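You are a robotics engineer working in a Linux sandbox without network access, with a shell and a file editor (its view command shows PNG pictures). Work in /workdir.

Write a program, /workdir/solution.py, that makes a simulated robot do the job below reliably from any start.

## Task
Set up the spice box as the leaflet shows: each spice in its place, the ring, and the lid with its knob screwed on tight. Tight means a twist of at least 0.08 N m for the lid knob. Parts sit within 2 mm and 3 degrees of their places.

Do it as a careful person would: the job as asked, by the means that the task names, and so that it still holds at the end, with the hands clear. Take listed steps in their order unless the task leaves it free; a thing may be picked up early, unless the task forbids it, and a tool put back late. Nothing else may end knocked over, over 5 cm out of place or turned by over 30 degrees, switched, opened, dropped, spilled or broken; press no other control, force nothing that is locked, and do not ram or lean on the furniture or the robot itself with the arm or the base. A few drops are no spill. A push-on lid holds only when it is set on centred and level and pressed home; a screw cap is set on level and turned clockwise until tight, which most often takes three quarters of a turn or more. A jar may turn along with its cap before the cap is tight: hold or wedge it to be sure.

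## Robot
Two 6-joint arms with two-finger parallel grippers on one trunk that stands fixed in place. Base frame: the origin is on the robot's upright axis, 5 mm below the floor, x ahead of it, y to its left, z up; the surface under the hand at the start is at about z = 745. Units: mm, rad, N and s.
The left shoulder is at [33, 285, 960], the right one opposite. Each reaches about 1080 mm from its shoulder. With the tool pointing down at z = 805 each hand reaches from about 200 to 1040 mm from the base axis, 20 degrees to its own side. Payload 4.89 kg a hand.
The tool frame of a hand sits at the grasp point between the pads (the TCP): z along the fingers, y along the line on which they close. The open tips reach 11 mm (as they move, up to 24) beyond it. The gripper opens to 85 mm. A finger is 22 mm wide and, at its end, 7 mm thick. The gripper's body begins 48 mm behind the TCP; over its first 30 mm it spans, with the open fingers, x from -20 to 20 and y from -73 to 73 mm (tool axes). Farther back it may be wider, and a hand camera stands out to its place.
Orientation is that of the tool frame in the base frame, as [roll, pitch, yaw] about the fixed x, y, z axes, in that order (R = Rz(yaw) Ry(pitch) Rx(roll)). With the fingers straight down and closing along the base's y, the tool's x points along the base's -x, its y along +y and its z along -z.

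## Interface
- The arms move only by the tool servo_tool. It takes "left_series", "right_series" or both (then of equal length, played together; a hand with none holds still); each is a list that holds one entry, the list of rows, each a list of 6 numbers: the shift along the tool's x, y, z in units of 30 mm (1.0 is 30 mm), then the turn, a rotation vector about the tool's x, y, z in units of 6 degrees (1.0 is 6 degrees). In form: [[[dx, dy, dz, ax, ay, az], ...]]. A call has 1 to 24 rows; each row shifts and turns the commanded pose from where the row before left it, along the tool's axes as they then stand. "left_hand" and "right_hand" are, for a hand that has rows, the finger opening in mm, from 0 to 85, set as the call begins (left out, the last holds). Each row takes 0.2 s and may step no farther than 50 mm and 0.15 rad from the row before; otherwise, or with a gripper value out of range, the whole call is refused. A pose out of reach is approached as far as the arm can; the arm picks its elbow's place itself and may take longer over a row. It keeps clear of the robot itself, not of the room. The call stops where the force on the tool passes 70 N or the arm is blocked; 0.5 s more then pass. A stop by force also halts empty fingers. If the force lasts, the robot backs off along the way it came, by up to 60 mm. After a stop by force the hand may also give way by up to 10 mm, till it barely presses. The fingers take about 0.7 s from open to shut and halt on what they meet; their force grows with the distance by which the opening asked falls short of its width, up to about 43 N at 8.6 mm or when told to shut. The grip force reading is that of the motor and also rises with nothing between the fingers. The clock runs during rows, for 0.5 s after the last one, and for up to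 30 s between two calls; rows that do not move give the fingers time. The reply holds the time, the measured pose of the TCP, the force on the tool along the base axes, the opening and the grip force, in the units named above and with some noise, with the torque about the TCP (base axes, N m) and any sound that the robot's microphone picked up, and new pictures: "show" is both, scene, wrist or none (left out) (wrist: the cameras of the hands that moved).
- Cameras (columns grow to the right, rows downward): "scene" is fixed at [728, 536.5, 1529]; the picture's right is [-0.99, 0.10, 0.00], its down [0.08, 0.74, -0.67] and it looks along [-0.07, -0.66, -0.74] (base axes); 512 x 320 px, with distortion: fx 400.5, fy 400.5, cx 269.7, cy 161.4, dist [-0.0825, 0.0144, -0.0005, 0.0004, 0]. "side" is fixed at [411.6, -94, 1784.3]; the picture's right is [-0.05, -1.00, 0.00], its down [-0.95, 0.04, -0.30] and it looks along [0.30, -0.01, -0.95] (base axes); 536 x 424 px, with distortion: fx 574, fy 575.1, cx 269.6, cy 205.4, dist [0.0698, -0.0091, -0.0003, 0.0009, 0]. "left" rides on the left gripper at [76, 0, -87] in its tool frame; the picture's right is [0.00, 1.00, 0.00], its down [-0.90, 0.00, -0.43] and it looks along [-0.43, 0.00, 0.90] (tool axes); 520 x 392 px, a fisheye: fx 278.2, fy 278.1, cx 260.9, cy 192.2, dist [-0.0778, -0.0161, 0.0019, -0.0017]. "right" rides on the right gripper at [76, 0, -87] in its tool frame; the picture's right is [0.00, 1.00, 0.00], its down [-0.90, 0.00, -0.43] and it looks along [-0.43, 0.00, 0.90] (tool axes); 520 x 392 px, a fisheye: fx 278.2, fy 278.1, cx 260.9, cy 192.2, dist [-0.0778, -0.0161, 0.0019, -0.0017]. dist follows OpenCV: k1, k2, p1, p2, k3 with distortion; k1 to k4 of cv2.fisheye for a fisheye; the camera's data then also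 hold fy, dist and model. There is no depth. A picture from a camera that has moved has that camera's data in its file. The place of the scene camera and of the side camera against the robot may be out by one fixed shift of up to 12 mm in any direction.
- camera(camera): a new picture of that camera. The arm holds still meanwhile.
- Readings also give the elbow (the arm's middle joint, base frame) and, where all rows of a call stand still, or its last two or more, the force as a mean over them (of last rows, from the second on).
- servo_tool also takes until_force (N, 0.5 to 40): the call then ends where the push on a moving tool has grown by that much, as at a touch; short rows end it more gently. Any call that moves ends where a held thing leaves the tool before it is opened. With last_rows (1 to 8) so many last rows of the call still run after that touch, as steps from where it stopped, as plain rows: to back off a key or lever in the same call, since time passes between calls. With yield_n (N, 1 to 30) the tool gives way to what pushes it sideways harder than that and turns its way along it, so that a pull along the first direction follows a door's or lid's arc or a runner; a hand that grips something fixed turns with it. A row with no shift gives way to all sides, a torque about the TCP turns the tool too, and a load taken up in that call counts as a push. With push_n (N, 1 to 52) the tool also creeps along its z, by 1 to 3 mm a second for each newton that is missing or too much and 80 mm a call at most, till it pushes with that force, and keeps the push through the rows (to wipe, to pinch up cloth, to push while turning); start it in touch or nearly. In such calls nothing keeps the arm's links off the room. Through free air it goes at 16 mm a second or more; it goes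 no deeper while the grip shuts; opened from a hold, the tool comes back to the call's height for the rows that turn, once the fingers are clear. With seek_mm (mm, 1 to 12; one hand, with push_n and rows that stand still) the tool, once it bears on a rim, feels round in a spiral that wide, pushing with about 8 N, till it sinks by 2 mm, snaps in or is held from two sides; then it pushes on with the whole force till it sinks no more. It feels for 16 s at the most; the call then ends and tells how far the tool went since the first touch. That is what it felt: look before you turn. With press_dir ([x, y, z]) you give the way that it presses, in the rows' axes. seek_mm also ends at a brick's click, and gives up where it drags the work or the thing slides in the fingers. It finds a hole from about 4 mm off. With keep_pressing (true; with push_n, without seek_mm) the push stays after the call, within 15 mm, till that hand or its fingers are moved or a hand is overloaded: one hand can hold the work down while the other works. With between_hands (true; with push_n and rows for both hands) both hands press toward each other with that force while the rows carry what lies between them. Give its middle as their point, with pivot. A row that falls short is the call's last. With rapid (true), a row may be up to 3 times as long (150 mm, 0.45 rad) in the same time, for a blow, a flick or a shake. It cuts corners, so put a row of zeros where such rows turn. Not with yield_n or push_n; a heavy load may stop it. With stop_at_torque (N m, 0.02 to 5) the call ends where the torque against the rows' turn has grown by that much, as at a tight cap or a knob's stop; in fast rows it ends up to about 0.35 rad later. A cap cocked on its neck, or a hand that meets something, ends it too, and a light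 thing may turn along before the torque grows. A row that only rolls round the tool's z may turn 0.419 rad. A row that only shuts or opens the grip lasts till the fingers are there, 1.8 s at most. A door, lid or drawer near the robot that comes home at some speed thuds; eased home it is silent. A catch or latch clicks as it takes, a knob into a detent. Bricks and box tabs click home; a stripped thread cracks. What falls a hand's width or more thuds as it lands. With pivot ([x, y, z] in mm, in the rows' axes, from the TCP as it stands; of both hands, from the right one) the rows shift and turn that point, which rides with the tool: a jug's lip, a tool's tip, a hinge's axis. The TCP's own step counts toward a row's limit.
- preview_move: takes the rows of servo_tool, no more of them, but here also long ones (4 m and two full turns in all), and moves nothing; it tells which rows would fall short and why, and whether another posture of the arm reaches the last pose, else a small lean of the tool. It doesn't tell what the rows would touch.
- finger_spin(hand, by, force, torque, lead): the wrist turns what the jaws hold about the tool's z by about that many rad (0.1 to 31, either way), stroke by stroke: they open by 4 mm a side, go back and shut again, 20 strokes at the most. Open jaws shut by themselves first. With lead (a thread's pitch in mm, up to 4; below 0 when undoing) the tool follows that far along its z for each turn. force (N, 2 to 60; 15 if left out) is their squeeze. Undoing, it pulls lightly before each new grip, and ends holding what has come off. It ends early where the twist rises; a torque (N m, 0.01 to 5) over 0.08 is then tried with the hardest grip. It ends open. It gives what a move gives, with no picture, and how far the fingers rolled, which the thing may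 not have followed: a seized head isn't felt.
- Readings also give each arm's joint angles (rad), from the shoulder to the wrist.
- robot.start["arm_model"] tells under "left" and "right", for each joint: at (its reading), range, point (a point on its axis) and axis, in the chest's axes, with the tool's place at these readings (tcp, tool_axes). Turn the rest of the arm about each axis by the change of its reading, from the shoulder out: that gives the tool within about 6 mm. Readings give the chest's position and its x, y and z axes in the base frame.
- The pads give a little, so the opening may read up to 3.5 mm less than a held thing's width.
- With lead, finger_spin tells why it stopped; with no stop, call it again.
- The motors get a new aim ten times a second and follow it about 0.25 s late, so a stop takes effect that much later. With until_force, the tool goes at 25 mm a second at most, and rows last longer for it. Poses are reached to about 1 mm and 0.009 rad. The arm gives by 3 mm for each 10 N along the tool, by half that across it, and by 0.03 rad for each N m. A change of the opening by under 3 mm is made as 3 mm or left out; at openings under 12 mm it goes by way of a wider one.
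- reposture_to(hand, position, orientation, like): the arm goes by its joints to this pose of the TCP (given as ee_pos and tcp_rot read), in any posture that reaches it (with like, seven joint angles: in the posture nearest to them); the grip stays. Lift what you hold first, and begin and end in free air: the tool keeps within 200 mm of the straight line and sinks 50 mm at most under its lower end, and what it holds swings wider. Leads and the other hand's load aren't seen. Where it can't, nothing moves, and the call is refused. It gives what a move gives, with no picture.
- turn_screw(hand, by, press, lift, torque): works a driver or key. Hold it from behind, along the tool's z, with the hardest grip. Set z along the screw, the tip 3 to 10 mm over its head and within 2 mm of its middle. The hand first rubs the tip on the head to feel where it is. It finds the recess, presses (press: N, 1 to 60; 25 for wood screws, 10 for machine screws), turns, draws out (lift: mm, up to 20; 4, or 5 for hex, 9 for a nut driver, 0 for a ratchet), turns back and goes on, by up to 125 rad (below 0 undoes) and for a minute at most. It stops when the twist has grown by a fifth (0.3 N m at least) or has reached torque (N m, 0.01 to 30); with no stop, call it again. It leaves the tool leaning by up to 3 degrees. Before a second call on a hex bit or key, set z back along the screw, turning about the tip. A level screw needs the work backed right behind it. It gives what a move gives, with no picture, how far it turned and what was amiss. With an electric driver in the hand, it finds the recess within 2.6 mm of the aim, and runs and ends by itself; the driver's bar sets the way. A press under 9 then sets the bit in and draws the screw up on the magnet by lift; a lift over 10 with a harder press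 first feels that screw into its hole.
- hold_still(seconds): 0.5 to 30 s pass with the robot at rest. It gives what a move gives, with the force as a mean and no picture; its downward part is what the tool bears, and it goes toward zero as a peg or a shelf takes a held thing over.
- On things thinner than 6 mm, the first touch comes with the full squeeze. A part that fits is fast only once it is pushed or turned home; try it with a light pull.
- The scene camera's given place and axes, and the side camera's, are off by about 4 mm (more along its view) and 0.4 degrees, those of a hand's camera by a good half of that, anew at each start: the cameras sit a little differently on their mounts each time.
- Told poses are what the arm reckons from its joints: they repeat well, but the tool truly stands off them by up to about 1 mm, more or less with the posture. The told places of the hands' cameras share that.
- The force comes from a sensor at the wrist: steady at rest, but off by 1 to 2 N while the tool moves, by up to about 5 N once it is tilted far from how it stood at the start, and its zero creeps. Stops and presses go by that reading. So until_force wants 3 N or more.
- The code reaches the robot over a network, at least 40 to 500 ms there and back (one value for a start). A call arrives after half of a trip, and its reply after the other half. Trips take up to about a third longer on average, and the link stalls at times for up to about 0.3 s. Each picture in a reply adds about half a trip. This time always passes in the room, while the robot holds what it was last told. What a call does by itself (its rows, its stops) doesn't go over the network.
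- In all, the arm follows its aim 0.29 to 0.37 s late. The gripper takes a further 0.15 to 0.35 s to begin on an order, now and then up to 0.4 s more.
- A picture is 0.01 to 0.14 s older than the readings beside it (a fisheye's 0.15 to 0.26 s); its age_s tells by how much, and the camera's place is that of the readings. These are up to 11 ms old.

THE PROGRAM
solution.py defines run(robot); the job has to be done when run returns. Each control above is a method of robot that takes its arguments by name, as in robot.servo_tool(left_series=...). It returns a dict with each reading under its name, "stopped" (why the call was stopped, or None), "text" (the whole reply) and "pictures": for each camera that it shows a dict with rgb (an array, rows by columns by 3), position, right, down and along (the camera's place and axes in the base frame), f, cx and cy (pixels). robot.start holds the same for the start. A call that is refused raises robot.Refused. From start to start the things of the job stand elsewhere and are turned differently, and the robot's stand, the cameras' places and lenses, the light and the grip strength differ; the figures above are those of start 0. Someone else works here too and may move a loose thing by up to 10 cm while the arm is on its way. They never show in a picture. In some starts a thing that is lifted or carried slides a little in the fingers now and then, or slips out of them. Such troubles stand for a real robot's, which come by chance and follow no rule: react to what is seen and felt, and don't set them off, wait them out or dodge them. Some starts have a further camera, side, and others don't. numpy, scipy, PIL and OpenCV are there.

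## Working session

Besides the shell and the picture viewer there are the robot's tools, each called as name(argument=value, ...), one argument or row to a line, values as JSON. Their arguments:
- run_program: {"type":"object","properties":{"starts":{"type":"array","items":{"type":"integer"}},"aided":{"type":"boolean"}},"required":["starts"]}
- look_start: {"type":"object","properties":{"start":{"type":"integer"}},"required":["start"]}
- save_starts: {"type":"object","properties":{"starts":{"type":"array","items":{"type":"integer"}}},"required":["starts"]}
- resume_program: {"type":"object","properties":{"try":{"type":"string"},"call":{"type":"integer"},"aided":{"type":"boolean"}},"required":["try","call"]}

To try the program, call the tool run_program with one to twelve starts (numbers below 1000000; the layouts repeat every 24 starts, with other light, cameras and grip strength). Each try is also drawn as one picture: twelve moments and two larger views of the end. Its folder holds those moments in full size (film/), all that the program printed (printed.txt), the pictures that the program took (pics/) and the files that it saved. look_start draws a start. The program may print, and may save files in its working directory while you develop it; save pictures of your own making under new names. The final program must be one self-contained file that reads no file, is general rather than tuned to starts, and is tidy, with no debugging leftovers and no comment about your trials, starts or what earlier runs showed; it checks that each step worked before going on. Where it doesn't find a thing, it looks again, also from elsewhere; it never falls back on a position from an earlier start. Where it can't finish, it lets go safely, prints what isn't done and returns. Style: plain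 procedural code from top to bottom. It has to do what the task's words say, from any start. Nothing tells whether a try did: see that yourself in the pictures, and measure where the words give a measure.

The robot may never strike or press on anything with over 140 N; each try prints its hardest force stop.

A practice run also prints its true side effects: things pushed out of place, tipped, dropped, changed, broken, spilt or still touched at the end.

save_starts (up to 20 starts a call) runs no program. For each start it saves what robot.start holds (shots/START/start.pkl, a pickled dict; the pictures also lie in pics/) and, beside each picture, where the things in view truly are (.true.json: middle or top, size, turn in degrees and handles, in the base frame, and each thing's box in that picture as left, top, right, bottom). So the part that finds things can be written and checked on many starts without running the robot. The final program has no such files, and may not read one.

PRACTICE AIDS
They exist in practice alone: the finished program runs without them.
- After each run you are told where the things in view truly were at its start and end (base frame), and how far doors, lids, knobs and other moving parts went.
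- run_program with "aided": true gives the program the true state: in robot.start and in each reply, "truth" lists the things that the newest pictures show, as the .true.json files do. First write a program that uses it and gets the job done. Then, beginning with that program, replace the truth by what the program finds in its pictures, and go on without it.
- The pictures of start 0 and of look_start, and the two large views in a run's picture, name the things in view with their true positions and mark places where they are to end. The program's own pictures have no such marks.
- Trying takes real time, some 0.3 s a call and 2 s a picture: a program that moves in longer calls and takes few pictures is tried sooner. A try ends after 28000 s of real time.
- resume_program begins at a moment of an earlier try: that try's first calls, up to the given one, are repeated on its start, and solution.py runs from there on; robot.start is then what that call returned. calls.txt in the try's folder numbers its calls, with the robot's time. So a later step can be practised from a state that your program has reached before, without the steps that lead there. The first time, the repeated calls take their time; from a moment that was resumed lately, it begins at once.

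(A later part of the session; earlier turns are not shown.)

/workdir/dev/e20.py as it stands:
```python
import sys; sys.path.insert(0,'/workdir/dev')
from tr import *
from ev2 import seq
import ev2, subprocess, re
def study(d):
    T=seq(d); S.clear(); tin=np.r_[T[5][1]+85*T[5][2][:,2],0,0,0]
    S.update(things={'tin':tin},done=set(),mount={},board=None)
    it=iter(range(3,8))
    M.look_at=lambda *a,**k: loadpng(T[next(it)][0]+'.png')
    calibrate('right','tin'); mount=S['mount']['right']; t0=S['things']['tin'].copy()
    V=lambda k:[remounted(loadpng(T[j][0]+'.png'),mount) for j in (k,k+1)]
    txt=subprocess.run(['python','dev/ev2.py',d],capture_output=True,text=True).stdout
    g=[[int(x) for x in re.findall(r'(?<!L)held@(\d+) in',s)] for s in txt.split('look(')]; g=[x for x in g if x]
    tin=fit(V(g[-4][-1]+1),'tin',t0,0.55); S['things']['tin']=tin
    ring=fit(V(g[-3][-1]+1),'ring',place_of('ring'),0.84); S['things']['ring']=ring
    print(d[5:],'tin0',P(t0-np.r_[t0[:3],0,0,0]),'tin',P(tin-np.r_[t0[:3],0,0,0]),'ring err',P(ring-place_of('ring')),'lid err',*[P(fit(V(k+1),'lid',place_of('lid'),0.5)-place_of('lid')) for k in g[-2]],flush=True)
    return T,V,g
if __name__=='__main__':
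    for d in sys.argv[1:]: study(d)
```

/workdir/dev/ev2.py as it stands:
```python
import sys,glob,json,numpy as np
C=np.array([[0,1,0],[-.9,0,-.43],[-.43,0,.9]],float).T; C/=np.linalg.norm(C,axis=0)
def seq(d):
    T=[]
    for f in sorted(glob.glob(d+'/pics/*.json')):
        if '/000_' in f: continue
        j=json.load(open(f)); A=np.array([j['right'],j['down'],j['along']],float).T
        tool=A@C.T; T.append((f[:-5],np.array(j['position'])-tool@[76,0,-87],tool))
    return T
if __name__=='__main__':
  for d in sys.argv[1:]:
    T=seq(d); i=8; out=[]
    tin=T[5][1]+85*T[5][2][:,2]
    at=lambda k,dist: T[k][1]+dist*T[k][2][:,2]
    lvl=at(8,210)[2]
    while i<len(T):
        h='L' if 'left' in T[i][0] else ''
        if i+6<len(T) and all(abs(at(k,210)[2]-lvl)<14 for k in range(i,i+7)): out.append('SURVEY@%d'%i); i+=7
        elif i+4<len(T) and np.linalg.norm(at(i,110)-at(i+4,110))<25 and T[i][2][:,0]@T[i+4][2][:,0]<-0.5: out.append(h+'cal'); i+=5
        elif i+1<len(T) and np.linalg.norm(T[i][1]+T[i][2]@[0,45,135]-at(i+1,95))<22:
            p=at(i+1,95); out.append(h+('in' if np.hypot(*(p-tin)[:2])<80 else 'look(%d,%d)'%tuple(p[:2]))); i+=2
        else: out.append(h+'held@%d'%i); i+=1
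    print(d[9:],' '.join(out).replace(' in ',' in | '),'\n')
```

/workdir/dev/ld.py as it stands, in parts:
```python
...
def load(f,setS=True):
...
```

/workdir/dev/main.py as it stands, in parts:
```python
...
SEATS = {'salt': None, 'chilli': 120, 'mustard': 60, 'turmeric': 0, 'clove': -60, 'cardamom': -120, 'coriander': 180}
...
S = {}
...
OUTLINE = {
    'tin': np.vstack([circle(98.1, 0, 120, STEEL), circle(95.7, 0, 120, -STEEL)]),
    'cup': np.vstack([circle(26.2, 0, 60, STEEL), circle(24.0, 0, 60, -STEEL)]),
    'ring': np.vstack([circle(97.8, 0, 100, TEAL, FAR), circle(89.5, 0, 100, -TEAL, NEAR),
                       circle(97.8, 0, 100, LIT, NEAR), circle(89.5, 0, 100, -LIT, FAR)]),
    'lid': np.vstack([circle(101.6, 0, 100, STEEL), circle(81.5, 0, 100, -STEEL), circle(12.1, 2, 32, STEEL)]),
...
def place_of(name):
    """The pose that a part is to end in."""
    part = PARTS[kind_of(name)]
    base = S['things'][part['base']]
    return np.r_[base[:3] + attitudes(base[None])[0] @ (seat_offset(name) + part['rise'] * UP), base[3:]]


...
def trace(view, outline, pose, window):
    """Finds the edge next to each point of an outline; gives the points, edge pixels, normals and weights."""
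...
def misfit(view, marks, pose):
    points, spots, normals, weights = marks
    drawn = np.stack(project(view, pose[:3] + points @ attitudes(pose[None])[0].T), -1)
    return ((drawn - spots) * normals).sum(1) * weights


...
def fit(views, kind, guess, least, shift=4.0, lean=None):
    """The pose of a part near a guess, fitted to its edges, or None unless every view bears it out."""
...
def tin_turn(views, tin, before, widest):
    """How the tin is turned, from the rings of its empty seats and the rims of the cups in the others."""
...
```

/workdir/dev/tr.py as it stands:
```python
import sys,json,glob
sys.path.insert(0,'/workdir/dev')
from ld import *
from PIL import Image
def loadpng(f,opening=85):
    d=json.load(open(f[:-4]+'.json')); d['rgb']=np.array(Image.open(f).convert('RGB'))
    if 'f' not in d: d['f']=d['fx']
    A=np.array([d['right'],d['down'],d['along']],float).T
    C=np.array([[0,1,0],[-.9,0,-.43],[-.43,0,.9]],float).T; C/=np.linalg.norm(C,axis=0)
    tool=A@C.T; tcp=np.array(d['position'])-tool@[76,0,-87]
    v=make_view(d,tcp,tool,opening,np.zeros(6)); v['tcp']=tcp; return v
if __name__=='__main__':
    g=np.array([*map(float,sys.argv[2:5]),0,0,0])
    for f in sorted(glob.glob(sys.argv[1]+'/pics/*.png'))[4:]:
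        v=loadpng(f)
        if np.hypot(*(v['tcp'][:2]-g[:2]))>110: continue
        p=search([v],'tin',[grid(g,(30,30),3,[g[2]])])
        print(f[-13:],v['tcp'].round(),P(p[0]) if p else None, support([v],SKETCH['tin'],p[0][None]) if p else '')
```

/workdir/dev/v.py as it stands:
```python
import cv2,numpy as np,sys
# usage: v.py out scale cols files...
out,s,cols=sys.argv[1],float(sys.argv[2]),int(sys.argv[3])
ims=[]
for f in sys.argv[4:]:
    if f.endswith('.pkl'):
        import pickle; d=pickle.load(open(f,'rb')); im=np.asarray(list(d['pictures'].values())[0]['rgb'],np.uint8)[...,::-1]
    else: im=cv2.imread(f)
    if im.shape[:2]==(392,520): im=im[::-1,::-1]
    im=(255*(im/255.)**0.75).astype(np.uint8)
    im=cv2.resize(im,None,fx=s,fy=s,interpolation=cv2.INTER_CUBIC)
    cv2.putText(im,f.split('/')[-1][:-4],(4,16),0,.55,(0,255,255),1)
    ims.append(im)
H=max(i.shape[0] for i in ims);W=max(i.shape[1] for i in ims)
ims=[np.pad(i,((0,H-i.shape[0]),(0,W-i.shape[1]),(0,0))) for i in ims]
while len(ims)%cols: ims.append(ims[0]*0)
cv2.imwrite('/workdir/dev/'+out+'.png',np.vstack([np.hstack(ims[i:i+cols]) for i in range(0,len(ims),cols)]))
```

run_program(
  starts=[137,138,139,140,141,142,143,144,145,146,147,148],
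)

```text
start 137: the program ran to its end; ended at 515 s after 289 calls; force stops 0; side effects: none; picture: runs/042_start137/film.png
truly, at the start (base frame, mm): spice tin middle [715.0, -168.0, 780.0], turned -88.0 degrees; salt cup middle [874.0, 62.0, 773.0], turned 92.0 degrees; turmeric cup middle [865.0, -123.0, 773.0], turned 148.0 degrees; mustard cup middle [889.0, -362.0, 773.0], turned 92.0 degrees; chilli cup middle [901.0, 135.0, 773.0], turned 72.0 degrees; coriander cup middle [892.0, -447.0, 773.0], turned 92.0 degrees; cardamom cup middle [827.0, -12.0, 773.0], turned -77.0 degrees; clove cup middle [886.0, -277.0, 773.0], turned 92.0 degrees; sealing ring middle [668.0, 55.0, 760.0], turned 175.0 degrees; glazed lid middle [724.0, -408.0, 771.0], turned 92.0 degrees; lid knob middle [883.0, -192.0, 768.0], turned 92.0 degrees; spice board middle [767.0, -166.0, 749.0], turned -88.0 degrees; napkin middle [797.0, 324.0, 770.0], its own corners [[922.0, 287.0, 745.0], [798.0, 312.0, 745.0], [734.0, 266.0, 745.0], [820.0, 426.0, 747.0]], 20% lying open; pump cover middle [578.0, 532.0, 757.0], turned 92.0 degrees; bearing ring middle [663.0, 534.0, 749.0], turned 92.0 degrees; spice box leaflet middle [1028.0, -157.0, 877.0], turned -88.0 degrees
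truly, at the end (base frame, mm): spice tin middle [716.0, -168.0, 780.0], turned -88.0 degrees; salt cup middle [717.0, -168.0, 777.0], turned 78.0 degrees; turmeric cup middle [780.0, -166.0, 777.0], turned 169.0 degrees; mustard cup middle [746.0, -111.0, 777.0], turned 152.0 degrees; chilli cup middle [682.0, -114.0, 777.0], turned 9.0 degrees; coriander cup middle [652.0, -171.0, 777.0], turned 93.0 degrees; cardamom cup middle [687.0, -225.0, 777.0], turned -16.0 degrees; clove cup middle [751.0, -222.0, 777.0], turned 33.0 degrees; sealing ring middle [716.0, -168.0, 805.0], turned 171.0 degrees; glazed lid middle [716.0, -168.0, 812.0], turned 131.0 degrees; lid knob middle [716.0, -168.0, 830.0], turned 131.0 degrees; bearing ring middle [663.0, 534.0, 749.0], turned 92.0 degrees; knurled nut middle [743.0, 537.0, 754.0], turned 92.0 degrees
The knob is tight at 0.15 N m.
The spice box is set up.

start 138: the program ran to its end; ended at 704 s after 354 calls; force stops 0; side effects: none; picture: runs/042_start138/film.png
truly, at the start (base frame, mm): spice tin middle [754.0, -170.0, 770.0], turned -88.0 degrees; salt cup middle [913.0, 61.0, 763.0], turned 92.0 degrees; turmeric cup middle [919.0, -109.0, 763.0], turned 92.0 degrees; mustard cup middle [936.0, -382.0, 763.0], turned 176.0 degrees; chilli cup middle [931.0, 160.0, 763.0], turned 149.0 degrees; coriander cup middle [993.0, -474.0, 760.0], turned -118.0 degrees; cardamom cup middle [916.0, -24.0, 763.0], turned 92.0 degrees; clove cup middle [925.0, -279.0, 763.0], turned 92.0 degrees; sealing ring middle [725.0, 92.0, 750.0], turned 115.0 degrees; glazed lid middle [768.0, -487.0, 760.0], turned -93.0 degrees; lid knob middle [922.0, -194.0, 757.0], turned 92.0 degrees; spice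 board middle [806.0, -168.0, 739.0], turned -88.0 degrees; napkin middle [830.0, 322.0, 759.0], its own corners [[955.0, 287.0, 734.0], [832.0, 310.0, 734.0], [768.0, 263.0, 734.0], [852.0, 425.0, 736.0]], 20% lying open; pump impeller middle [524.0, 523.0, 750.0], turned 113.0 degrees; pump cover middle [609.0, 527.0, 747.0], turned 93.0 degrees; bearing ring middle [694.0, 531.0, 739.0], turned 93.0 degrees
truly, at the end (base frame, mm): spice tin middle [755.0, -169.0, 770.0], turned -88.0 degrees; salt cup middle [755.0, -169.0, 767.0], turned 94.0 degrees; turmeric cup middle [819.0, -167.0, 767.0], turned 165.0 degrees; mustard cup middle [786.0, -113.0, 767.0], turned -124.0 degrees; chilli cup middle [720.0, -116.0, 767.0], turned -6.0 degrees; coriander cup middle [691.0, -172.0, 767.0], turned -91.0 degrees; cardamom cup middle [725.0, -227.0, 767.0], turned -115.0 degrees; clove cup middle [789.0, -224.0, 767.0], turned 32.0 degrees; sealing ring middle [756.0, -170.0, 795.0], turned 115.0 degrees; glazed lid middle [756.0, -170.0, 801.0], turned -94.0 degrees; lid knob middle [756.0, -170.0, 819.0], turned 89.0 degrees; pump cover middle [609.0, 527.0, 747.0], turned 93.0 degrees; bearing ring middle [694.0, 531.0, 739.0], turned 93.0 degrees
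The fingers have missed the knob.
The knob is tight at 0.16 N m.
The spice box is set up.

start 139: the program ran to its end; ended at 562 s after 305 calls; force stops 0; side effects: none; picture: runs/042_start139/film.png
truly, at the start (base frame, mm): spice tin middle [699.0, -123.0, 782.0], turned -91.0 degrees; salt cup middle [871.0, 98.0, 775.0], turned 89.0 degrees; turmeric cup middle [868.0, -72.0, 775.0], turned 89.0 degrees; mustard cup middle [862.0, -327.0, 775.0], turned 89.0 degrees; chilli cup middle [897.0, 194.0, 775.0], turned 13.0 degrees; coriander cup middle [885.0, -419.0, 775.0], turned -18.0 degrees; cardamom cup middle [869.0, 13.0, 775.0], turned 89.0 degrees; clove cup middle [864.0, -242.0, 775.0], turned 89.0 degrees; sealing ring middle [671.0, 137.0, 762.0], turned -101.0 degrees; glazed lid middle [686.0, -422.0, 773.0], turned -9.0 degrees; lid knob middle [857.0, -165.0, 770.0], turned -177.0 degrees; spice board middle [751.0, -124.0, 751.0], turned -91.0 degrees; napkin middle [808.0, 363.0, 771.0], its own corners [[931.0, 319.0, 747.0], [809.0, 351.0, 747.0], [742.0, 309.0, 747.0], [837.0, 464.0, 749.0]], 20% lying open
truly, at the end (base frame, mm): spice tin middle [700.0, -123.0, 782.0], turned -91.0 degrees; salt cup middle [700.0, -124.0, 779.0], turned 66.0 degrees; turmeric cup middle [763.0, -125.0, 779.0], turned 89.0 degrees; mustard cup middle [733.0, -68.0, 779.0], turned 149.0 degrees; chilli cup middle [668.0, -68.0, 779.0], turned -70.0 degrees; coriander cup middle [636.0, -122.0, 779.0], turned -17.0 degrees; cardamom cup middle [667.0, -179.0, 779.0], turned -161.0 degrees; clove cup middle [731.0, -179.0, 779.0], turned 30.0 degrees; sealing ring middle [699.0, -124.0, 807.0], turned -101.0 degrees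; glazed lid middle [700.0, -124.0, 814.0], turned -6.0 degrees; lid knob middle [700.0, -124.0, 832.0], turned -173.0 degrees; pump cover middle [601.0, 583.0, 759.0], turned 89.0 degrees; bearing ring middle [686.0, 581.0, 751.0], turned 89.0 degrees
The knob is tight at 0.50 N m.
The spice box is set up.

start 140: the program ran to its end; ended at 605 s after 289 calls; force stops 0; side effects: none; picture: runs/042_start140/film.png
truly, at the start (base frame, mm): spice tin middle [704.0, -170.0, 773.0], turned -104.0 degrees; salt cup middle [922.0, 7.0, 766.0], turned 76.0 degrees; turmeric cup middle [880.0, -158.0, 766.0], turned 76.0 degrees; mustard cup middle [816.0, -405.0, 766.0], turned 76.0 degrees; chilli cup middle [933.0, 96.0, 766.0], turned -91.0 degrees; coriander cup middle [780.0, -529.0, 766.0], turned 42.0 degrees; cardamom cup middle [901.0, -76.0, 766.0], turned 76.0 degrees; clove cup middle [837.0, -323.0, 766.0], turned 76.0 degrees; sealing ring middle [744.0, 114.0, 753.0], turned -10.0 degrees; glazed lid middle [629.0, -467.0, 764.0], turned 164.0 degrees; lid knob middle [677.0, -328.0, 761.0], turned -65.0 degrees; napkin middle [921.0, 279.0, 763.0], its own corners [[1031.0, 208.0, 738.0], [919.0, 267.0, 738.0], [845.0, 242.0, 738.0], [972.0, 371.0, 740.0]], 20% lying open; pump impeller middle [688.0, 561.0, 753.0], turned 96.0 degrees; spice board middle [754.0, -183.0, 742.0], turned -104.0 degrees; pump cover middle [770.0, 540.0, 750.0], turned 76.0 degrees
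truly, at the end (base frame, mm): spice tin middle [705.0, -169.0, 773.0], turned -105.0 degrees; salt cup middle [705.0, -169.0, 770.0], turned -4.0 degrees; turmeric cup middle [766.0, -185.0, 770.0], turned 75.0 degrees; mustard cup middle [750.0, -123.0, 770.0], turned 136.0 degrees; chilli cup middle [687.0, -107.0, 770.0], turned 132.0 degrees; coriander cup middle [644.0, -153.0, 770.0], turned 43.0 degrees; cardamom cup middle [661.0, -215.0, 770.0], turned 136.0 degrees; clove cup middle [722.0, -231.0, 770.0], turned 16.0 degrees; sealing ring middle [705.0, -168.0, 798.0], turned -20.0 degrees; glazed lid middle [705.0, -170.0, 805.0], turned 139.0 degrees; lid knob middle [705.0, -170.0, 823.0], turned -90.0 degrees; pump impeller middle [688.0, 561.0, 753.0], turned 96.0 degrees
The knob is tight at 0.15 N m.
The spice box is set up.

start 141: the program ran to its end; ended at 591 s after 338 calls; force stops 0; side effects: none; picture: runs/042_start141/film.png
truly, at the start (base frame, mm): spice tin middle [659.0, -85.0, 772.0], turned -89.0 degrees; salt cup middle [821.0, 144.0, 765.0], turned 91.0 degrees; turmeric cup middle [825.0, -26.0, 765.0], turned 91.0 degrees; mustard cup middle [700.0, -259.0, 765.0], turned -98.0 degrees; chilli cup middle [800.0, 228.0, 765.0], turned -20.0 degrees; coriander cup middle [824.0, -403.0, 765.0], turned -145.0 degrees; cardamom cup middle [804.0, 57.0, 765.0], turned -16.0 degrees; clove cup middle [805.0, -209.0, 765.0], turned 75.0 degrees; sealing ring middle [626.0, 141.0, 752.0], turned -5.0 degrees; glazed lid middle [658.0, -410.0, 763.0], turned 88.0 degrees; lid knob middle [826.0, -111.0, 760.0], turned 91.0 degrees; napkin middle [754.0, 403.0, 761.0], its own corners [[878.0, 363.0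, 737.0], [755.0, 392.0, 737.0], [690.0, 347.0, 737.0], [779.0, 505.0, 739.0]], 20% lying open; spice board middle [711.0, -83.0, 741.0], turned -89.0 degrees; knurled nut middle [705.0, 618.0, 746.0], turned 91.0 degrees; bearing ring middle [625.0, 617.0, 741.0], turned 91.0 degrees; pump cover middle [540.0, 616.0, 749.0], turned 91.0 degrees
truly, at the end (base frame, mm): spice tin middle [659.0, -84.0, 772.0], turned -89.0 degrees; salt cup middle [660.0, -84.0, 769.0], turned 92.0 degrees; turmeric cup middle [724.0, -83.0, 769.0], turned 91.0 degrees; mustard cup middle [691.0, -28.0, 769.0], turned -38.0 degrees; chilli cup middle [626.0, -29.0, 769.0], turned -35.0 degrees; coriander cup middle [595.0, -86.0, 769.0], turned -144.0 degrees; cardamom cup middle [629.0, -140.0, 769.0], turned 45.0 degrees; clove cup middle [693.0, -138.0, 769.0], turned 14.0 degrees; sealing ring middle [660.0, -84.0, 797.0], turned -12.0 degrees; glazed lid middle [660.0, -84.0, 804.0], turned 80.0 degrees; lid knob middle [660.0, -84.0, 822.0], turned 87.0 degrees; pump impeller middle [455.0, 615.0, 752.0], turned 111.0 degrees; pump cover middle [540.0, 616.0, 749.0], turned 91.0 degrees; napkin middle [754.0, 403.0, 761.0], its own corners [[878.0, 363.0, 737.0], [755.0, 392.0, 737.0], [690.0, 347.0, 737.0], [779.0, 505.0, 739.0]], 20% lying open; knurled nut middle [705.0, 618.0, 746.0], turned 91.0 degrees
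The turmeric has slipped out of the fingers.
The clove has slipped out of the fingers.
The knob is tight at 0.16 N m.
The spice box is set up.

start 142: the program ran to its end; ended at 577 s after 274 calls; force stops 0; side effects: none; picture: runs/042_start142/film.png
truly, at the start (base frame, mm): spice tin middle [667.0, -215.0, 783.0], turned -91.0 degrees; salt cup middle [838.0, 7.0, 776.0], turned 89.0 degrees; turmeric cup middle [835.0, -163.0, 776.0], turned 89.0 degrees; mustard cup middle [831.0, -418.0, 776.0], turned 89.0 degrees; chilli cup middle [898.0, 105.0, 774.0], turned -7.0 degrees; coriander cup middle [847.0, -532.0, 776.0], turned -75.0 degrees; cardamom cup middle [836.0, -78.0, 776.0], turned 89.0 degrees; clove cup middle [833.0, -333.0, 776.0], turned 89.0 degrees; sealing ring middle [663.0, 49.0, 763.0], turned -56.0 degrees; glazed lid middle [664.0, -455.0, 774.0], turned 89.0 degrees; lid knob middle [831.0, -227.0, 771.0], turned 61.0 degrees; spice board middle [719.0, -216.0, 752.0], turned -91.0 degrees; napkin middle [773.0, 272.0, 772.0], its own corners [[896.0, 229.0, 748.0], [774.0, 260.0, 748.0], [707.0, 218.0, 748.0], [801.0, 373.0, 750.0]], 20% lying open
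truly, at the end (base frame, mm): spice tin middle [668.0, -215.0, 783.0], turned -91.0 degrees; salt cup middle [669.0, -214.0, 780.0], turned 89.0 degrees; turmeric cup middle [732.0, -215.0, 780.0], turned 59.0 degrees; mustard cup middle [701.0, -159.0, 780.0], turned 150.0 degrees; chilli cup middle [636.0, -159.0, 780.0], turned -25.0 degrees; coriander cup middle [604.0, -214.0, 780.0], turned -75.0 degrees; cardamom cup middle [636.0, -270.0, 780.0], turned 150.0 degrees; clove cup middle [700.0, -270.0, 780.0], turned 29.0 degrees; sealing ring middle [669.0, -215.0, 808.0], turned -53.0 degrees; glazed lid middle [668.0, -214.0, 815.0], turned 85.0 degrees; lid knob middle [668.0, -214.0, 833.0], turned 57.0 degrees; pump impeller middle [480.0, 492.0, 763.0], turned 109.0 degrees; pump cover middle [565.0, 490.0, 760.0], turned 89.0 degrees; bearing ring middle [650.0, 489.0, 752.0], turned 89.0 degrees; spray arm middle [483.0, 692.0, 755.0], turned -91.0 degrees; knurled nut middle [730.0, 488.0, 757.0], turned 89.0 degrees
The knob is tight at 0.15 N m.
The spice box is set up.

start 143: the program ran to its end; ended at 731 s after 347 calls; force stops 0; side effects: none; picture: runs/042_start143/film.png
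truly, at the start (base frame, mm): spice tin middle [715.0, -22.0, 784.0], turned -79.0 degrees; salt cup middle [834.0, 232.0, 777.0], turned 101.0 degrees; turmeric cup middle [880.0, 37.0, 777.0], turned 94.0 degrees; mustard cup middle [918.0, -185.0, 777.0], turned 101.0 degrees; chilli cup middle [806.0, 329.0, 777.0], turned 142.0 degrees; coriander cup middle [935.0, -268.0, 777.0], turned 101.0 degrees; cardamom cup middle [851.0, 148.0, 777.0], turned 101.0 degrees; clove cup middle [901.0, -102.0, 777.0], turned 101.0 degrees; sealing ring middle [608.0, 250.0, 764.0], turned 24.0 degrees; glazed lid middle [771.0, -332.0, 775.0], turned 76.0 degrees; lid knob middle [880.0, -32.0, 772.0], turned -72.0 degrees; napkin middle [715.0, 477.0, 773.0], its own corners [[844.0, 461.0, 749.0], [718.0, 465.0, 749.0], [662.0, 410.0, 749.0], [721.0, 582.0, 751.0]], 20% lying open; spice board middle [766.0, -12.0, 753.0], turned -79.0 degrees; knurled nut middle [627.0, 679.0, 758.0], turned 101.0 degrees; bearing ring middle [549.0, 663.0, 753.0], turned 101.0 degrees; pump cover middle [465.0, 646.0, 761.0], turned 101.0 degrees
truly, at the end (base frame, mm): spice tin middle [715.0, -21.0, 784.0], turned -79.0 degrees; salt cup middle [716.0, -21.0, 781.0], turned 2.0 degrees; turmeric cup middle [777.0, -8.0, 781.0], turned 51.0 degrees; mustard cup middle [736.0, 40.0, 781.0], turned 162.0 degrees; chilli cup middle [673.0, 26.0, 781.0], turned -16.0 degrees; coriander cup middle [653.0, -35.0, 781.0], turned 101.0 degrees; cardamom cup middle [696.0, -83.0, 781.0], turned 62.0 degrees; clove cup middle [758.0, -69.0, 781.0], turned 52.0 degrees; sealing ring middle [715.0, -21.0, 809.0], turned 25.0 degrees; glazed lid middle [715.0, -22.0, 816.0], turned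 87.0 degrees; lid knob middle [715.0, -22.0, 834.0], turned -66.0 degrees; pump cover middle [465.0, 646.0, 761.0], turned 101.0 degrees; pump impeller middle [382.0, 629.0, 764.0], turned 121.0 degrees; napkin middle [715.0, 477.0, 773.0], its own corners [[844.0, 461.0, 749.0], [718.0, 465.0, 749.0], [662.0, 410.0, 749.0], [721.0, 582.0, 751.0]], 20% lying open; bearing ring middle [549.0, 663.0, 753.0], turned 101.0 degrees; knurled nut middle [627.0, 679.0, 758.0], turned 101.0 degrees
The fingers have missed the chilli.
The knob is tight at 0.16 N m.
The spice box is set up.

start 144: the program ran to its end; ended at 696 s after 380 calls; force stops 0; side effects: none; picture: runs/042_start144/film.png
truly, at the start (base frame, mm): spice tin middle [717.0, -159.0, 781.0], turned -87.0 degrees; salt cup middle [873.0, 74.0, 774.0], turned 93.0 degrees; turmeric cup middle [863.0, -90.0, 774.0], turned -106.0 degrees; mustard cup middle [894.0, -351.0, 774.0], turned 93.0 degrees; chilli cup middle [869.0, 159.0, 774.0], turned 93.0 degrees; coriander cup middle [963.0, -450.0, 770.0], turned 135.0 degrees; cardamom cup middle [877.0, -11.0, 774.0], turned 93.0 degrees; clove cup middle [889.0, -266.0, 774.0], turned 93.0 degrees; sealing ring middle [690.0, 80.0, 761.0], turned 69.0 degrees; glazed lid middle [729.0, -399.0, 771.0], turned 93.0 degrees; lid knob middle [870.0, -192.0, 768.0], turned -14.0 degrees; napkin middle [792.0, 334.0, 770.0], its own corners [[917.0, 299.0, 745.0], [793.0, 322.0, 745.0], [730.0, 275.0, 745.0], [813.0, 437.0, 747.0]], 20% lying open; knurled nut middle [735.0, 547.0, 754.0], turned 93.0 degrees; bearing ring middle [655.0, 543.0, 750.0], turned 93.0 degrees; pump cover middle [570.0, 539.0, 758.0], turned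 93.0 degrees; spice board middle [769.0, -156.0, 750.0], turned -87.0 degrees
truly, at the end (base frame, mm): spice tin middle [718.0, -159.0, 781.0], turned -87.0 degrees; salt cup middle [718.0, -159.0, 778.0], turned 91.0 degrees; turmeric cup middle [781.0, -155.0, 778.0], turned -141.0 degrees; mustard cup middle [747.0, -101.0, 778.0], turned 153.0 degrees; chilli cup middle [683.0, -105.0, 778.0], turned 33.0 degrees; coriander cup middle [653.0, -162.0, 778.0], turned 66.0 degrees; cardamom cup middle [688.0, -216.0, 778.0], turned 127.0 degrees; clove cup middle [753.0, -212.0, 778.0], turned 33.0 degrees; sealing ring middle [718.0, -159.0, 806.0], turned 61.0 degrees; glazed lid middle [718.0, -160.0, 812.0], turned 88.0 degrees; lid knob middle [718.0, -160.0, 830.0], turned -17.0 degrees; pump impeller middle [485.0, 535.0, 761.0], turned 113.0 degrees; pump cover middle [570.0, 539.0, 758.0], turned 93.0 degrees; bearing ring middle [655.0, 543.0, 750.0], turned 93.0 degrees; spray arm middle [476.0, 734.0, 753.0], turned -87.0 degrees; knurled nut middle [735.0, 547.0, 754.0], turned 93.0 degrees
The turmeric has slipped out of the fingers.
The fingers have missed the turmeric.
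The cardamom has slipped out of the fingers.
The knob is tight at 0.15 N m.
The spice box is set up.

start 145: the program ran to its end; ended at 650 s after 331 calls; force stops 0; side effects: none; picture: runs/042_start145/film.png
truly, at the start (base frame, mm): spice tin middle [702.0, -115.0, 770.0], turned -102.0 degrees; salt cup middle [914.0, 69.0, 763.0], turned 78.0 degrees; turmeric cup middle [877.0, -97.0, 763.0], turned 78.0 degrees; mustard cup middle [822.0, -346.0, 763.0], turned 78.0 degrees; chilli cup middle [932.0, 152.0, 763.0], turned 78.0 degrees; coriander cup middle [821.0, -473.0, 763.0], turned -107.0 degrees; cardamom cup middle [895.0, -14.0, 763.0], turned 78.0 degrees; clove cup middle [840.0, -263.0, 763.0], turned 78.0 degrees; sealing ring middle [756.0, 157.0, 750.0], turned -109.0 degrees; glazed lid middle [650.0, -349.0, 761.0], turned 78.0 degrees; lid knob middle [864.0, -156.0, 758.0], turned -5.0 degrees; napkin middle [893.0, 325.0, 760.0], its own corners [[1005.0, 259.0, 735.0], [892.0, 313.0, 735.0], [818.0, 284.0, 735.0], [940.0, 419.0, 737.0]], 20% lying open; spice board middle [752.0, -126.0, 739.0], turned -102.0 degrees; pump cover middle [730.0, 579.0, 747.0], turned 78.0 degrees; pump impeller middle [647.0, 596.0, 750.0], turned 98.0 degrees; bearing ring middle [813.0, 562.0, 739.0], turned 78.0 degrees
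truly, at the end (base frame, mm): spice tin middle [702.0, -115.0, 770.0], turned -103.0 degrees; salt cup middle [703.0, -114.0, 767.0], turned 128.0 degrees; turmeric cup middle [765.0, -128.0, 767.0], turned 47.0 degrees; mustard cup middle [746.0, -68.0, 767.0], turned 138.0 degrees; chilli cup middle [683.0, -54.0, 767.0], turned -70.0 degrees; coriander cup middle [640.0, -101.0, 767.0], turned -107.0 degrees; cardamom cup middle [659.0, -161.0, 767.0], turned -171.0 degrees; clove cup middle [722.0, -175.0, 767.0], turned 18.0 degrees; sealing ring middle [703.0, -115.0, 795.0], turned -107.0 degrees; glazed lid middle [703.0, -115.0, 802.0], turned 77.0 degrees; lid knob middle [703.0, -115.0, 820.0], turned -4.0 degrees; pump impeller middle [647.0, 596.0, 750.0], turned 98.0 degrees; pump cover middle [730.0, 579.0, 747.0], turned 78.0 degrees
The fingers have missed the chilli.
The knob is tight at 0.15 N m.
The spice box is set up.

start 146: the program ran to its end; ended at 604 s after 284 calls; force stops 0; side effects: none; picture: runs/042_start146/film.png
truly, at the start (base frame, mm): spice tin middle [652.0, -285.0, 775.0], turned -104.0 degrees; salt cup middle [947.0, -44.0, 765.0], turned -117.0 degrees; turmeric cup middle [827.0, -271.0, 768.0], turned 76.0 degrees; mustard cup middle [767.0, -518.0, 768.0], turned 76.0 degrees; chilli cup middle [871.0, -14.0, 768.0], turned 77.0 degrees; coriander cup middle [722.0, -605.0, 768.0], turned -7.0 degrees; cardamom cup middle [848.0, -188.0, 768.0], turned 76.0 degrees; clove cup middle [787.0, -436.0, 768.0], turned 76.0 degrees; sealing ring middle [709.0, -51.0, 755.0], turned 76.0 degrees; glazed lid middle [595.0, -518.0, 766.0], turned 76.0 degrees; lid knob middle [794.0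, -376.0, 763.0], turned 162.0 degrees; spice board middle [703.0, -297.0, 744.0], turned -104.0 degrees; spice box leaflet middle [957.0, -359.0, 872.0], turned -104.0 degrees; napkin middle [862.0, 167.0, 765.0], its own corners [[973.0, 99.0, 740.0], [860.0, 156.0, 740.0], [786.0, 128.0, 740.0], [911.0, 260.0, 742.0]], 20% lying open; pump impeller middle [622.0, 444.0, 755.0], turned 97.0 degrees; pump cover middle [705.0, 425.0, 752.0], turned 77.0 degrees
truly, at the end (base frame, mm): spice tin middle [653.0, -284.0, 775.0], turned -104.0 degrees; salt cup middle [653.0, -285.0, 772.0], turned -45.0 degrees; turmeric cup middle [714.0, -299.0, 772.0], turned 76.0 degrees; mustard cup middle [697.0, -238.0, 772.0], turned 136.0 degrees; chilli cup middle [634.0, -224.0, 772.0], turned 17.0 degrees; coriander cup middle [590.0, -270.0, 772.0], turned -7.0 degrees; cardamom cup middle [609.0, -331.0, 772.0], turned 138.0 degrees; clove cup middle [671.0, -346.0, 772.0], turned 46.0 degrees; sealing ring middle [654.0, -285.0, 800.0], turned 76.0 degrees; glazed lid middle [653.0, -286.0, 807.0], turned 77.0 degrees; lid knob middle [653.0, -286.0, 825.0], turned 163.0 degrees; pump impeller middle [622.0, 444.0, 755.0], turned 97.0 degrees; pump cover middle [705.0, 425.0, 752.0], turned 77.0 degrees; spice board middle [703.0, -297.0, 744.0], turned -104.0 degrees; spray arm middle [667.0, 639.0, 747.0], turned -103.0 degrees
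The fingers have missed the turmeric.
The knob is tight at 0.41 N m.
The spice box is set up.

start 147: the program ran to its end; ended at 586 s after 314 calls; force stops 0; side effects: none; picture: runs/042_start147/film.png
truly, at the start (base frame, mm): spice tin middle [660.0, -141.0, 773.0], turned -97.0 degrees; salt cup middle [854.0, 62.0, 766.0], turned 83.0 degrees; turmeric cup middle [833.0, -107.0, 766.0], turned 83.0 degrees; mustard cup middle [801.0, -360.0, 766.0], turned 83.0 degrees; chilli cup middle [925.0, 148.0, 763.0], turned 175.0 degrees; coriander cup middle [791.0, -444.0, 766.0], turned 83.0 degrees; cardamom cup middle [843.0, -22.0, 766.0], turned 83.0 degrees; clove cup middle [788.0, -269.0, 766.0], turned -4.0 degrees; sealing ring middle [662.0, 131.0, 753.0], turned 1.0 degrees; glazed lid middle [630.0, -379.0, 763.0], turned 83.0 degrees; lid knob middle [811.0, -203.0, 760.0], turned -100.0 degrees; spice board middle [712.0, -147.0, 742.0], turned -97.0 degrees; napkin middle [818.0, 332.0, 762.0], its own corners [[936.0, 276.0, 737.0], [818.0, 320.0, 737.0], [747.0, 285.0, 737.0], [857.0, 430.0, 739.0]], 20% lying open
truly, at the end (base frame, mm): spice tin middle [661.0, -140.0, 773.0], turned -97.0 degrees; salt cup middle [661.0, -140.0, 770.0], turned 34.0 degrees; turmeric cup middle [724.0, -148.0, 770.0], turned 83.0 degrees; mustard cup middle [699.0, -89.0, 770.0], turned 122.0 degrees; chilli cup middle [635.0, -81.0, 770.0], turned 68.0 degrees; coriander cup middle [598.0, -133.0, 770.0], turned 83.0 degrees; cardamom cup middle [623.0, -191.0, 770.0], turned 144.0 degrees; clove cup middle [686.0, -200.0, 770.0], turned -84.0 degrees; sealing ring middle [661.0, -141.0, 798.0], turned 1.0 degrees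; glazed lid middle [662.0, -141.0, 804.0], turned 86.0 degrees; lid knob middle [662.0, -141.0, 822.0], turned -98.0 degrees; pump cover middle [635.0, 572.0, 750.0], turned 83.0 degrees; bearing ring middle [719.0, 561.0, 742.0], turned 83.0 degrees
The fingers have missed the mustard.
The knob is tight at 0.30 N m.
The spice box is set up.

start 148: the program ran to its end; ended at 620 s after 311 calls; force stops 0; side effects: none; picture: runs/042_start148/film.png
truly, at the start (base frame, mm): spice tin middle [681.0, -170.0, 784.0], turned -81.0 degrees; salt cup middle [809.0, 79.0, 777.0], turned 99.0 degrees; turmeric cup middle [813.0, -90.0, 777.0], turned 19.0 degrees; mustard cup middle [878.0, -341.0, 777.0], turned 99.0 degrees; chilli cup middle [854.0, 174.0, 775.0], turned -10.0 degrees; coriander cup middle [937.0, -448.0, 777.0], turned 167.0 degrees; cardamom cup middle [800.0, -15.0, 777.0], turned 96.0 degrees; clove cup middle [864.0, -257.0, 777.0], turned 99.0 degrees; sealing ring middle [619.0, 80.0, 764.0], turned 89.0 degrees; glazed lid middle [718.0, -445.0, 774.0], turned 170.0 degrees; lid knob middle [826.0, -185.0, 771.0], turned 123.0 degrees; napkin middle [704.0, 334.0, 773.0], its own corners [[832.0, 312.0, 749.0], [707.0, 323.0, 749.0], [648.0, 270.0, 749.0], [715.0, 439.0, 751.0]], 20% lying open; spice board middle [732.0, -162.0, 753.0], turned -81.0 degrees
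truly, at the end (base frame, mm): spice tin middle [682.0, -170.0, 784.0], turned -81.0 degrees; salt cup middle [682.0, -170.0, 781.0], turned 92.0 degrees; turmeric cup middle [744.0, -159.0, 781.0], turned -14.0 degrees; mustard cup middle [705.0, -110.0, 781.0], turned 159.0 degrees; chilli cup middle [640.0, -120.0, 781.0], turned -174.0 degrees; coriander cup middle [618.0, -181.0, 781.0], turned 167.0 degrees; cardamom cup middle [660.0, -230.0, 781.0], turned 156.0 degrees; clove cup middle [722.0, -219.0, 781.0], turned 40.0 degrees; sealing ring middle [683.0, -170.0, 809.0], turned 88.0 degrees; glazed lid middle [682.0, -170.0, 815.0], turned 168.0 degrees; lid knob middle [682.0, -170.0, 834.0], turned 120.0 degrees; knurled nut middle [626.0, 540.0, 757.0], turned 99.0 degrees; napkin middle [704.0, 334.0, 773.0], its own corners [[832.0, 312.0, 749.0], [707.0, 323.0, 749.0], [648.0, 270.0, 749.0], [715.0, 439.0, 751.0]], 20% lying open
The turmeric has slipped out of the fingers.
The knob is tight at 0.30 N m.
The spice box is set up.
```

```bash
cd /workdir; f=$(ls shots/*/pics/*.true.json | head -1); python - "$f" <<'E'
import json,sys
t=json.load(open(sys.argv[1])); t=t['things'] if isinstance(t,dict) else t
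for x in t:
    if x['name'] in('spice tin','glazed lid'): print(x)
E
python dev/ev2.py runs/042_*; tail -3 runs/042_start146/calls.txt
```

```text
{'name': 'spice tin', 'centre': [717.0, -159.0, 781.0], 'size': [196.0, 196.0, 52.0], 'yaw': -87.0, 'tilt': 0, 'foot_top_z': [755.0, 807.0], 'box': [44, 160, 133, 271]}
{'name': 'glazed lid', 'centre': [729.0, -399.0, 771.0], 'size': [203.0, 203.0, 33.0], 'yaw': 93.0, 'tilt': 0, 'foot_top_z': [755.0, 788.0], 'box': [7, 169, 55, 252]}
start137 SURVEY@8 Lcal Llook(875,61) Lheld@22 look(700,50) held@25 in | Llook(901,133) Lheld@30 look(699,51) held@33 in | look(890,-363) held@38 in | look(866,-123) held@43 in | look(886,-278) held@48 in | look(828,-13) held@53 in | look(892,-449) held@58 in | look(669,54) held@63 in | look(724,-408) held@68 in | look(884,-193) held@73 in | in in 

start138 SURVEY@8 Lcal Llook(914,59) Lheld@22 look(757,90) held@25 in | Llook(932,159) Lheld@30 look(737,111) held@33 in | look(937,-382) held@38 in | look(920,-109) held@43 look(830,-328) held@46 in | look(925,-279) held@51 in | look(917,-25) held@56 look(738,69) held@59 in | look(1001,-474) held@64 look(911,-406) held@67 in | look(727,92) held@72 in | look(769,-487) held@77 in | look(924,-194) SURVEY@82 look(890,-103) held@91 in | in in 

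start139 SURVEY@8 Lcal Llook(872,97) Lheld@22 look(695,135) held@25 in | Llook(896,191) Lheld@30 look(695,136) held@33 in | look(863,-327) held@38 in | look(867,-73) held@43 in | look(863,-243) held@48 in | Llook(869,11) Lheld@53 look(831,-26) held@56 in | look(885,-421) held@61 in | look(671,135) held@66 in | look(686,-423) held@71 in | look(856,-167) held@76 in | in in 

start140 SURVEY@8 Lcal Llook(922,6) Lheld@22 look(742,89) held@25 in | Llook(934,94) Lheld@30 look(746,108) held@33 in | look(815,-405) held@38 in | look(879,-159) held@43 in | look(837,-323) held@48 in | look(900,-76) held@53 in | look(780,-531) held@58 in | look(746,114) held@63 in | look(629,-467) held@68 in | look(678,-328) held@73 in | in in 

start141 SURVEY@8 Lcal Llook(822,143) Lheld@22 look(645,135) held@25 in | Llook(801,227) Lheld@30 look(646,153) held@33 in | look(700,-261) held@38 in | look(825,-27) SURVEY@43 look(825,-23) held@52 in | look(806,-209) SURVEY@57 look(796,-212) held@66 in | look(804,56) held@71 in | look(826,-405) held@76 in | look(627,140) held@81 in | look(659,-410) held@86 in | look(828,-111) held@91 in | in in 

start142 SURVEY@8 look(839,6) held@17 in | Lcal Llook(906,104) Lheld@27 look(682,63) held@30 in | look(830,-418) held@35 in | look(835,-163) held@40 in | look(831,-333) held@45 in | look(838,-78) held@50 in | look(845,-533) held@55 in | look(665,48) held@60 in | look(664,-456) held@65 in | look(832,-228) held@70 in | in in 

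start143 SURVEY@8 Lcal Llook(835,231) Lheld@22 look(616,221) held@25 in | Llook(805,327) SURVEY@30 Llook(766,250) Lheld@39 look(616,222) held@42 in | look(919,-187) held@47 in | Llook(879,35) Lheld@52 look(718,-185) held@55 in | look(901,-102) held@60 in | Llook(851,147) Lheld@65 look(615,222) held@68 in | look(935,-269) held@73 in | look(609,250) held@78 in | look(773,-333) held@83 in | look(882,-32) held@88 in | in in 

start144 SURVEY@8 Lcal Llook(872,72) Lheld@22 look(717,80) held@25 in | Llook(869,157) Lheld@30 look(717,79) held@33 in | look(892,-353) held@38 in | look(862,-90) SURVEY@43 look(855,-100) SURVEY@52 look(868,-126) held@61 in | look(889,-267) held@66 in | look(876,-12) SURVEY@71 look(864,-29) held@80 in | look(969,-452) held@85 look(900,-452) held@88 in | look(690,79) held@93 held@94 in | look(728,-399) held@99 in | look(870,-192) held@104 in | in in 

start145 SURVEY@8 Lcal Llook(913,69) Lheld@22 look(817,-18) held@25 in | Llook(932,151) SURVEY@30 Llook(898,112) Lheld@39 look(665,36) held@42 in | look(822,-346) held@47 in | look(877,-97) held@52 in | look(841,-264) held@57 in | Llook(895,-15) Lheld@62 look(836,-22) held@65 in | look(822,-474) held@70 in | look(757,155) held@75 in | look(652,-350) held@80 in | look(865,-157) held@85 in | in in 

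start146 SURVEY@8 look(952,-45) held@17 look(725,-35) held@20 in | look(871,-15) held@25 in | look(767,-520) held@30 in | look(828,-270) SURVEY@35 look(789,-201) held@44 in | look(788,-437) held@49 in | look(847,-188) held@54 in | look(723,-605) held@59 in | look(711,-51) held@64 in | look(596,-517) held@69 in | look(795,-376) held@74 in | in in 

start147 SURVEY@8 Lcal Llook(854,61) Lheld@22 look(795,43) held@25 in | Llook(932,146) Lheld@30 look(796,41) held@33 in | look(800,-360) SURVEY@38 look(761,-345) held@47 in | look(832,-107) held@52 in | look(787,-269) held@57 in | look(842,-23) held@62 in | look(791,-444) held@67 in | look(663,131) held@72 in | look(632,-379) held@77 in | look(811,-204) held@82 in | in in 

start148 SURVEY@8 look(810,77) held@17 look(651,88) held@20 in | Lcal Llook(862,174) Lheld@30 look(628,104) held@33 in | look(879,-341) held@38 in | look(814,-90) SURVEY@43 look(800,-92) held@52 in | look(865,-257) held@57 in | look(801,-15) held@62 in | look(937,-450) held@67 in | look(621,80) held@72 in | look(718,-445) held@77 in | look(828,-187) held@82 in | in in 

282 599.6 s servo_tool
283 599.9 s camera
284 603.9 s servo_tool
```

```bash
cd /workdir; cat > dev/e21.py <<'E'
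import sys,io,contextlib; sys.path.insert(0,'/workdir/dev')
from e20 import *
def cups(views,ref=None):
    out=[]
    for k,n in enumerate(SEATS):
        g=ref[k] if ref is not None else place_of(n)
        for w in (2.5,1.5):
            marks=[trace(v,OUTLINE['cup'],g,w) for v in views]
            x=least_squares(lambda x: np.concatenate([misfit(v,m,g+np.r_[x,0,0,0,0]) for v,m in zip(views,marks)]+[x*.3]),[0,0],loss='cauchy',f_scale=.5).x
            g=g+np.r_[x,0,0,0,0]
        out.append(g)
    return np.array(out)
for d in sys.argv[1:]:
    with contextlib.redirect_stdout(io.StringIO()): T,V,g=study(d)
    tin=S['things']['tin']; v=V(g[-4][-1]+1); S['done']=set(SEATS); tin[5]=tin_turn(v,tin,0.,30)
    c0=cups(V(g[-3][-1]+1)); e=np.array([np.hypot(*(c-place_of(n))[:2]) for c,n in zip(c0,SEATS)])
    v=V(len(T)-4); lid=fit(v,'lid',place_of('lid'),0.5); sh=np.median((cups(v,c0)-c0)[:,:2],axis=0)
    o=lid[:2]-tin[:2]-sh
    print(d[5:],'worst cup %.1f'%e.max(),'ring %.1f'%np.hypot(*(S['things']['ring']-tin)[:2]),'tin shift',sh,'lid-tin',o,'= %.2f'%np.hypot(*o),'lean %.1f'%np.degrees(np.hypot(*lid[3:5])),flush=True)
E
python dev/e21.py runs/042_*
python - <<'E'
import numpy as np
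R='''137 -88 716 -168 717 -168 780 -166 746 -111 682 -114 652 -171 687 -225 751 -222 716 -168 716 -168
138 -88 755 -169 755 -169 819 -167 786 -113 720 -116 691 -172 725 -227 789 -224 756 -170 756 -170
139 -91 700 -123 700 -124 763 -125 733 -68 668 -68 636 -122 667 -179 731 -179 699 -124 700 -124
140 -105 705 -169 705 -169 766 -185 750 -123 687 -107 644 -153 661 -215 722 -231 705 -168 705 -170
141 -89 659 -84 660 -84 724 -83 691 -28 626 -29 595 -86 629 -140 693 -138 660 -84 660 -84
142 -91 668 -215 669 -214 732 -215 701 -159 636 -159 604 -214 636 -270 700 -270 669 -215 668 -214
143 -79 715 -21 716 -21 777 -8 736 40 673 26 653 -35 696 -83 758 -69 715 -21 715 -22
144 -87 718 -159 718 -159 781 -155 747 -101 683 -105 653 -162 688 -216 753 -212 718 -159 718 -160
145 -103 702 -115 703 -114 765 -128 746 -68 683 -54 640 -101 659 -161 722 -175 703 -115 703 -115
146 -104 653 -284 653 -285 714 -299 697 -238 634 -224 590 -270 609 -331 671 -346 654 -285 653 -286
147 -97 661 -140 661 -140 724 -148 699 -89 635 -81 598 -133 623 -191 686 -200 661 -141 662 -141
148 -81 682 -170 682 -170 744 -159 705 -110 640 -120 618 -181 660 -230 722 -219 683 -170 682 -170'''
A=[None,0,60,120,180,-120,-60,None,None]
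for l in R.split('\n'):
    v=np.array(l.split(),float); t=v[2:4]; P=v[4:].reshape(-1,2)
    e=[np.hypot(*(p-t-(0 if a is None else 64*np.array([np.cos(np.radians(a+v[1]+90)),np.sin(np.radians(a+v[1]+90))])))) for a,p in zip(A,P)]
    print('%d:%.1f'%(v[0],max(e)),end=' ')
E
```

```text
042_start137 worst cup 0.9 ring 0.2 tin shift [0.93 0.17] lid-tin [-0.58 -0.28] = 0.65 lean 0.2
042_start138 worst cup 1.2 ring 1.3 tin shift [0.75 0.29] lid-tin [1.16 0.24] = 1.18 lean 0.3
042_start139 worst cup 1.1 ring 1.0 tin shift [ 0.63 -0.04] lid-tin [ 0.59 -0.81] = 1.00 lean 0.2
042_start140 worst cup 1.4 ring 0.1 tin shift [0.85 0.42] lid-tin [ 0.31 -0.13] = 0.34 lean 0.1
042_start141 worst cup 0.8 ring 0.6 tin shift [0.66 0.69] lid-tin [ 0.63 -0.4 ] = 0.75 lean 0.2
042_start142 worst cup 0.8 ring 0.5 tin shift [0.72 0.33] lid-tin [0.58 0.27] = 0.64 lean 0.2
042_start143 worst cup 1.3 ring 1.1 tin shift [0.61 0.56] lid-tin [ 0.16 -0.84] = 0.86 lean 0.2
042_start144 worst cup 0.9 ring 0.8 tin shift [0.82 0.04] lid-tin [ 0.01 -0.86] = 0.86 lean 0.3
042_start145 worst cup 1.0 ring 0.8 tin shift [0.69 0.2 ] lid-tin [ 1.32 -0.36] = 1.36 lean 0.4
042_start146 worst cup 0.8 ring 0.6 tin shift [0.59 0.12] lid-tin [ 0.79 -0.99] = 1.27 lean 0.3
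042_start147 worst cup 0.8 ring 0.8 tin shift [0.76 0.42] lid-tin [ 0.89 -0.66] = 1.11 lean 0.3
042_start148 worst cup 1.3 ring 1.2 tin shift [0.94 0.19] lid-tin [ 0.91 -0.  ] = 0.91 lean 0.3
137:1.2 138:1.7 139:1.4 140:1.5 141:1.3 142:1.4 143:2.4 144:1.1 145:1.8 146:2.0 147:1.4 148:1.7 
```

```bash
cd /workdir; python - <<'E'
import sys,glob; sys.path.insert(0,'dev')
from ev2 import *
F=[seq(d)[-3][0]+'.png' for d in sorted(glob.glob('runs/042_*'))]
for s,ks in ((141,(51,65)),(144,(51,60,79)),(148,(51,))):
    T=seq('runs/042_start%d'%s); F+=[T[k][0]+'.png' for k in ks]
open('dev/fl.txt','w').write(' '.join(F))
E
python dev/v.py a 0.55 6 $(cat dev/fl.txt); cmp solution.py runs/042_start148/solution.py && echo unchanged
```

```text
unchanged
```

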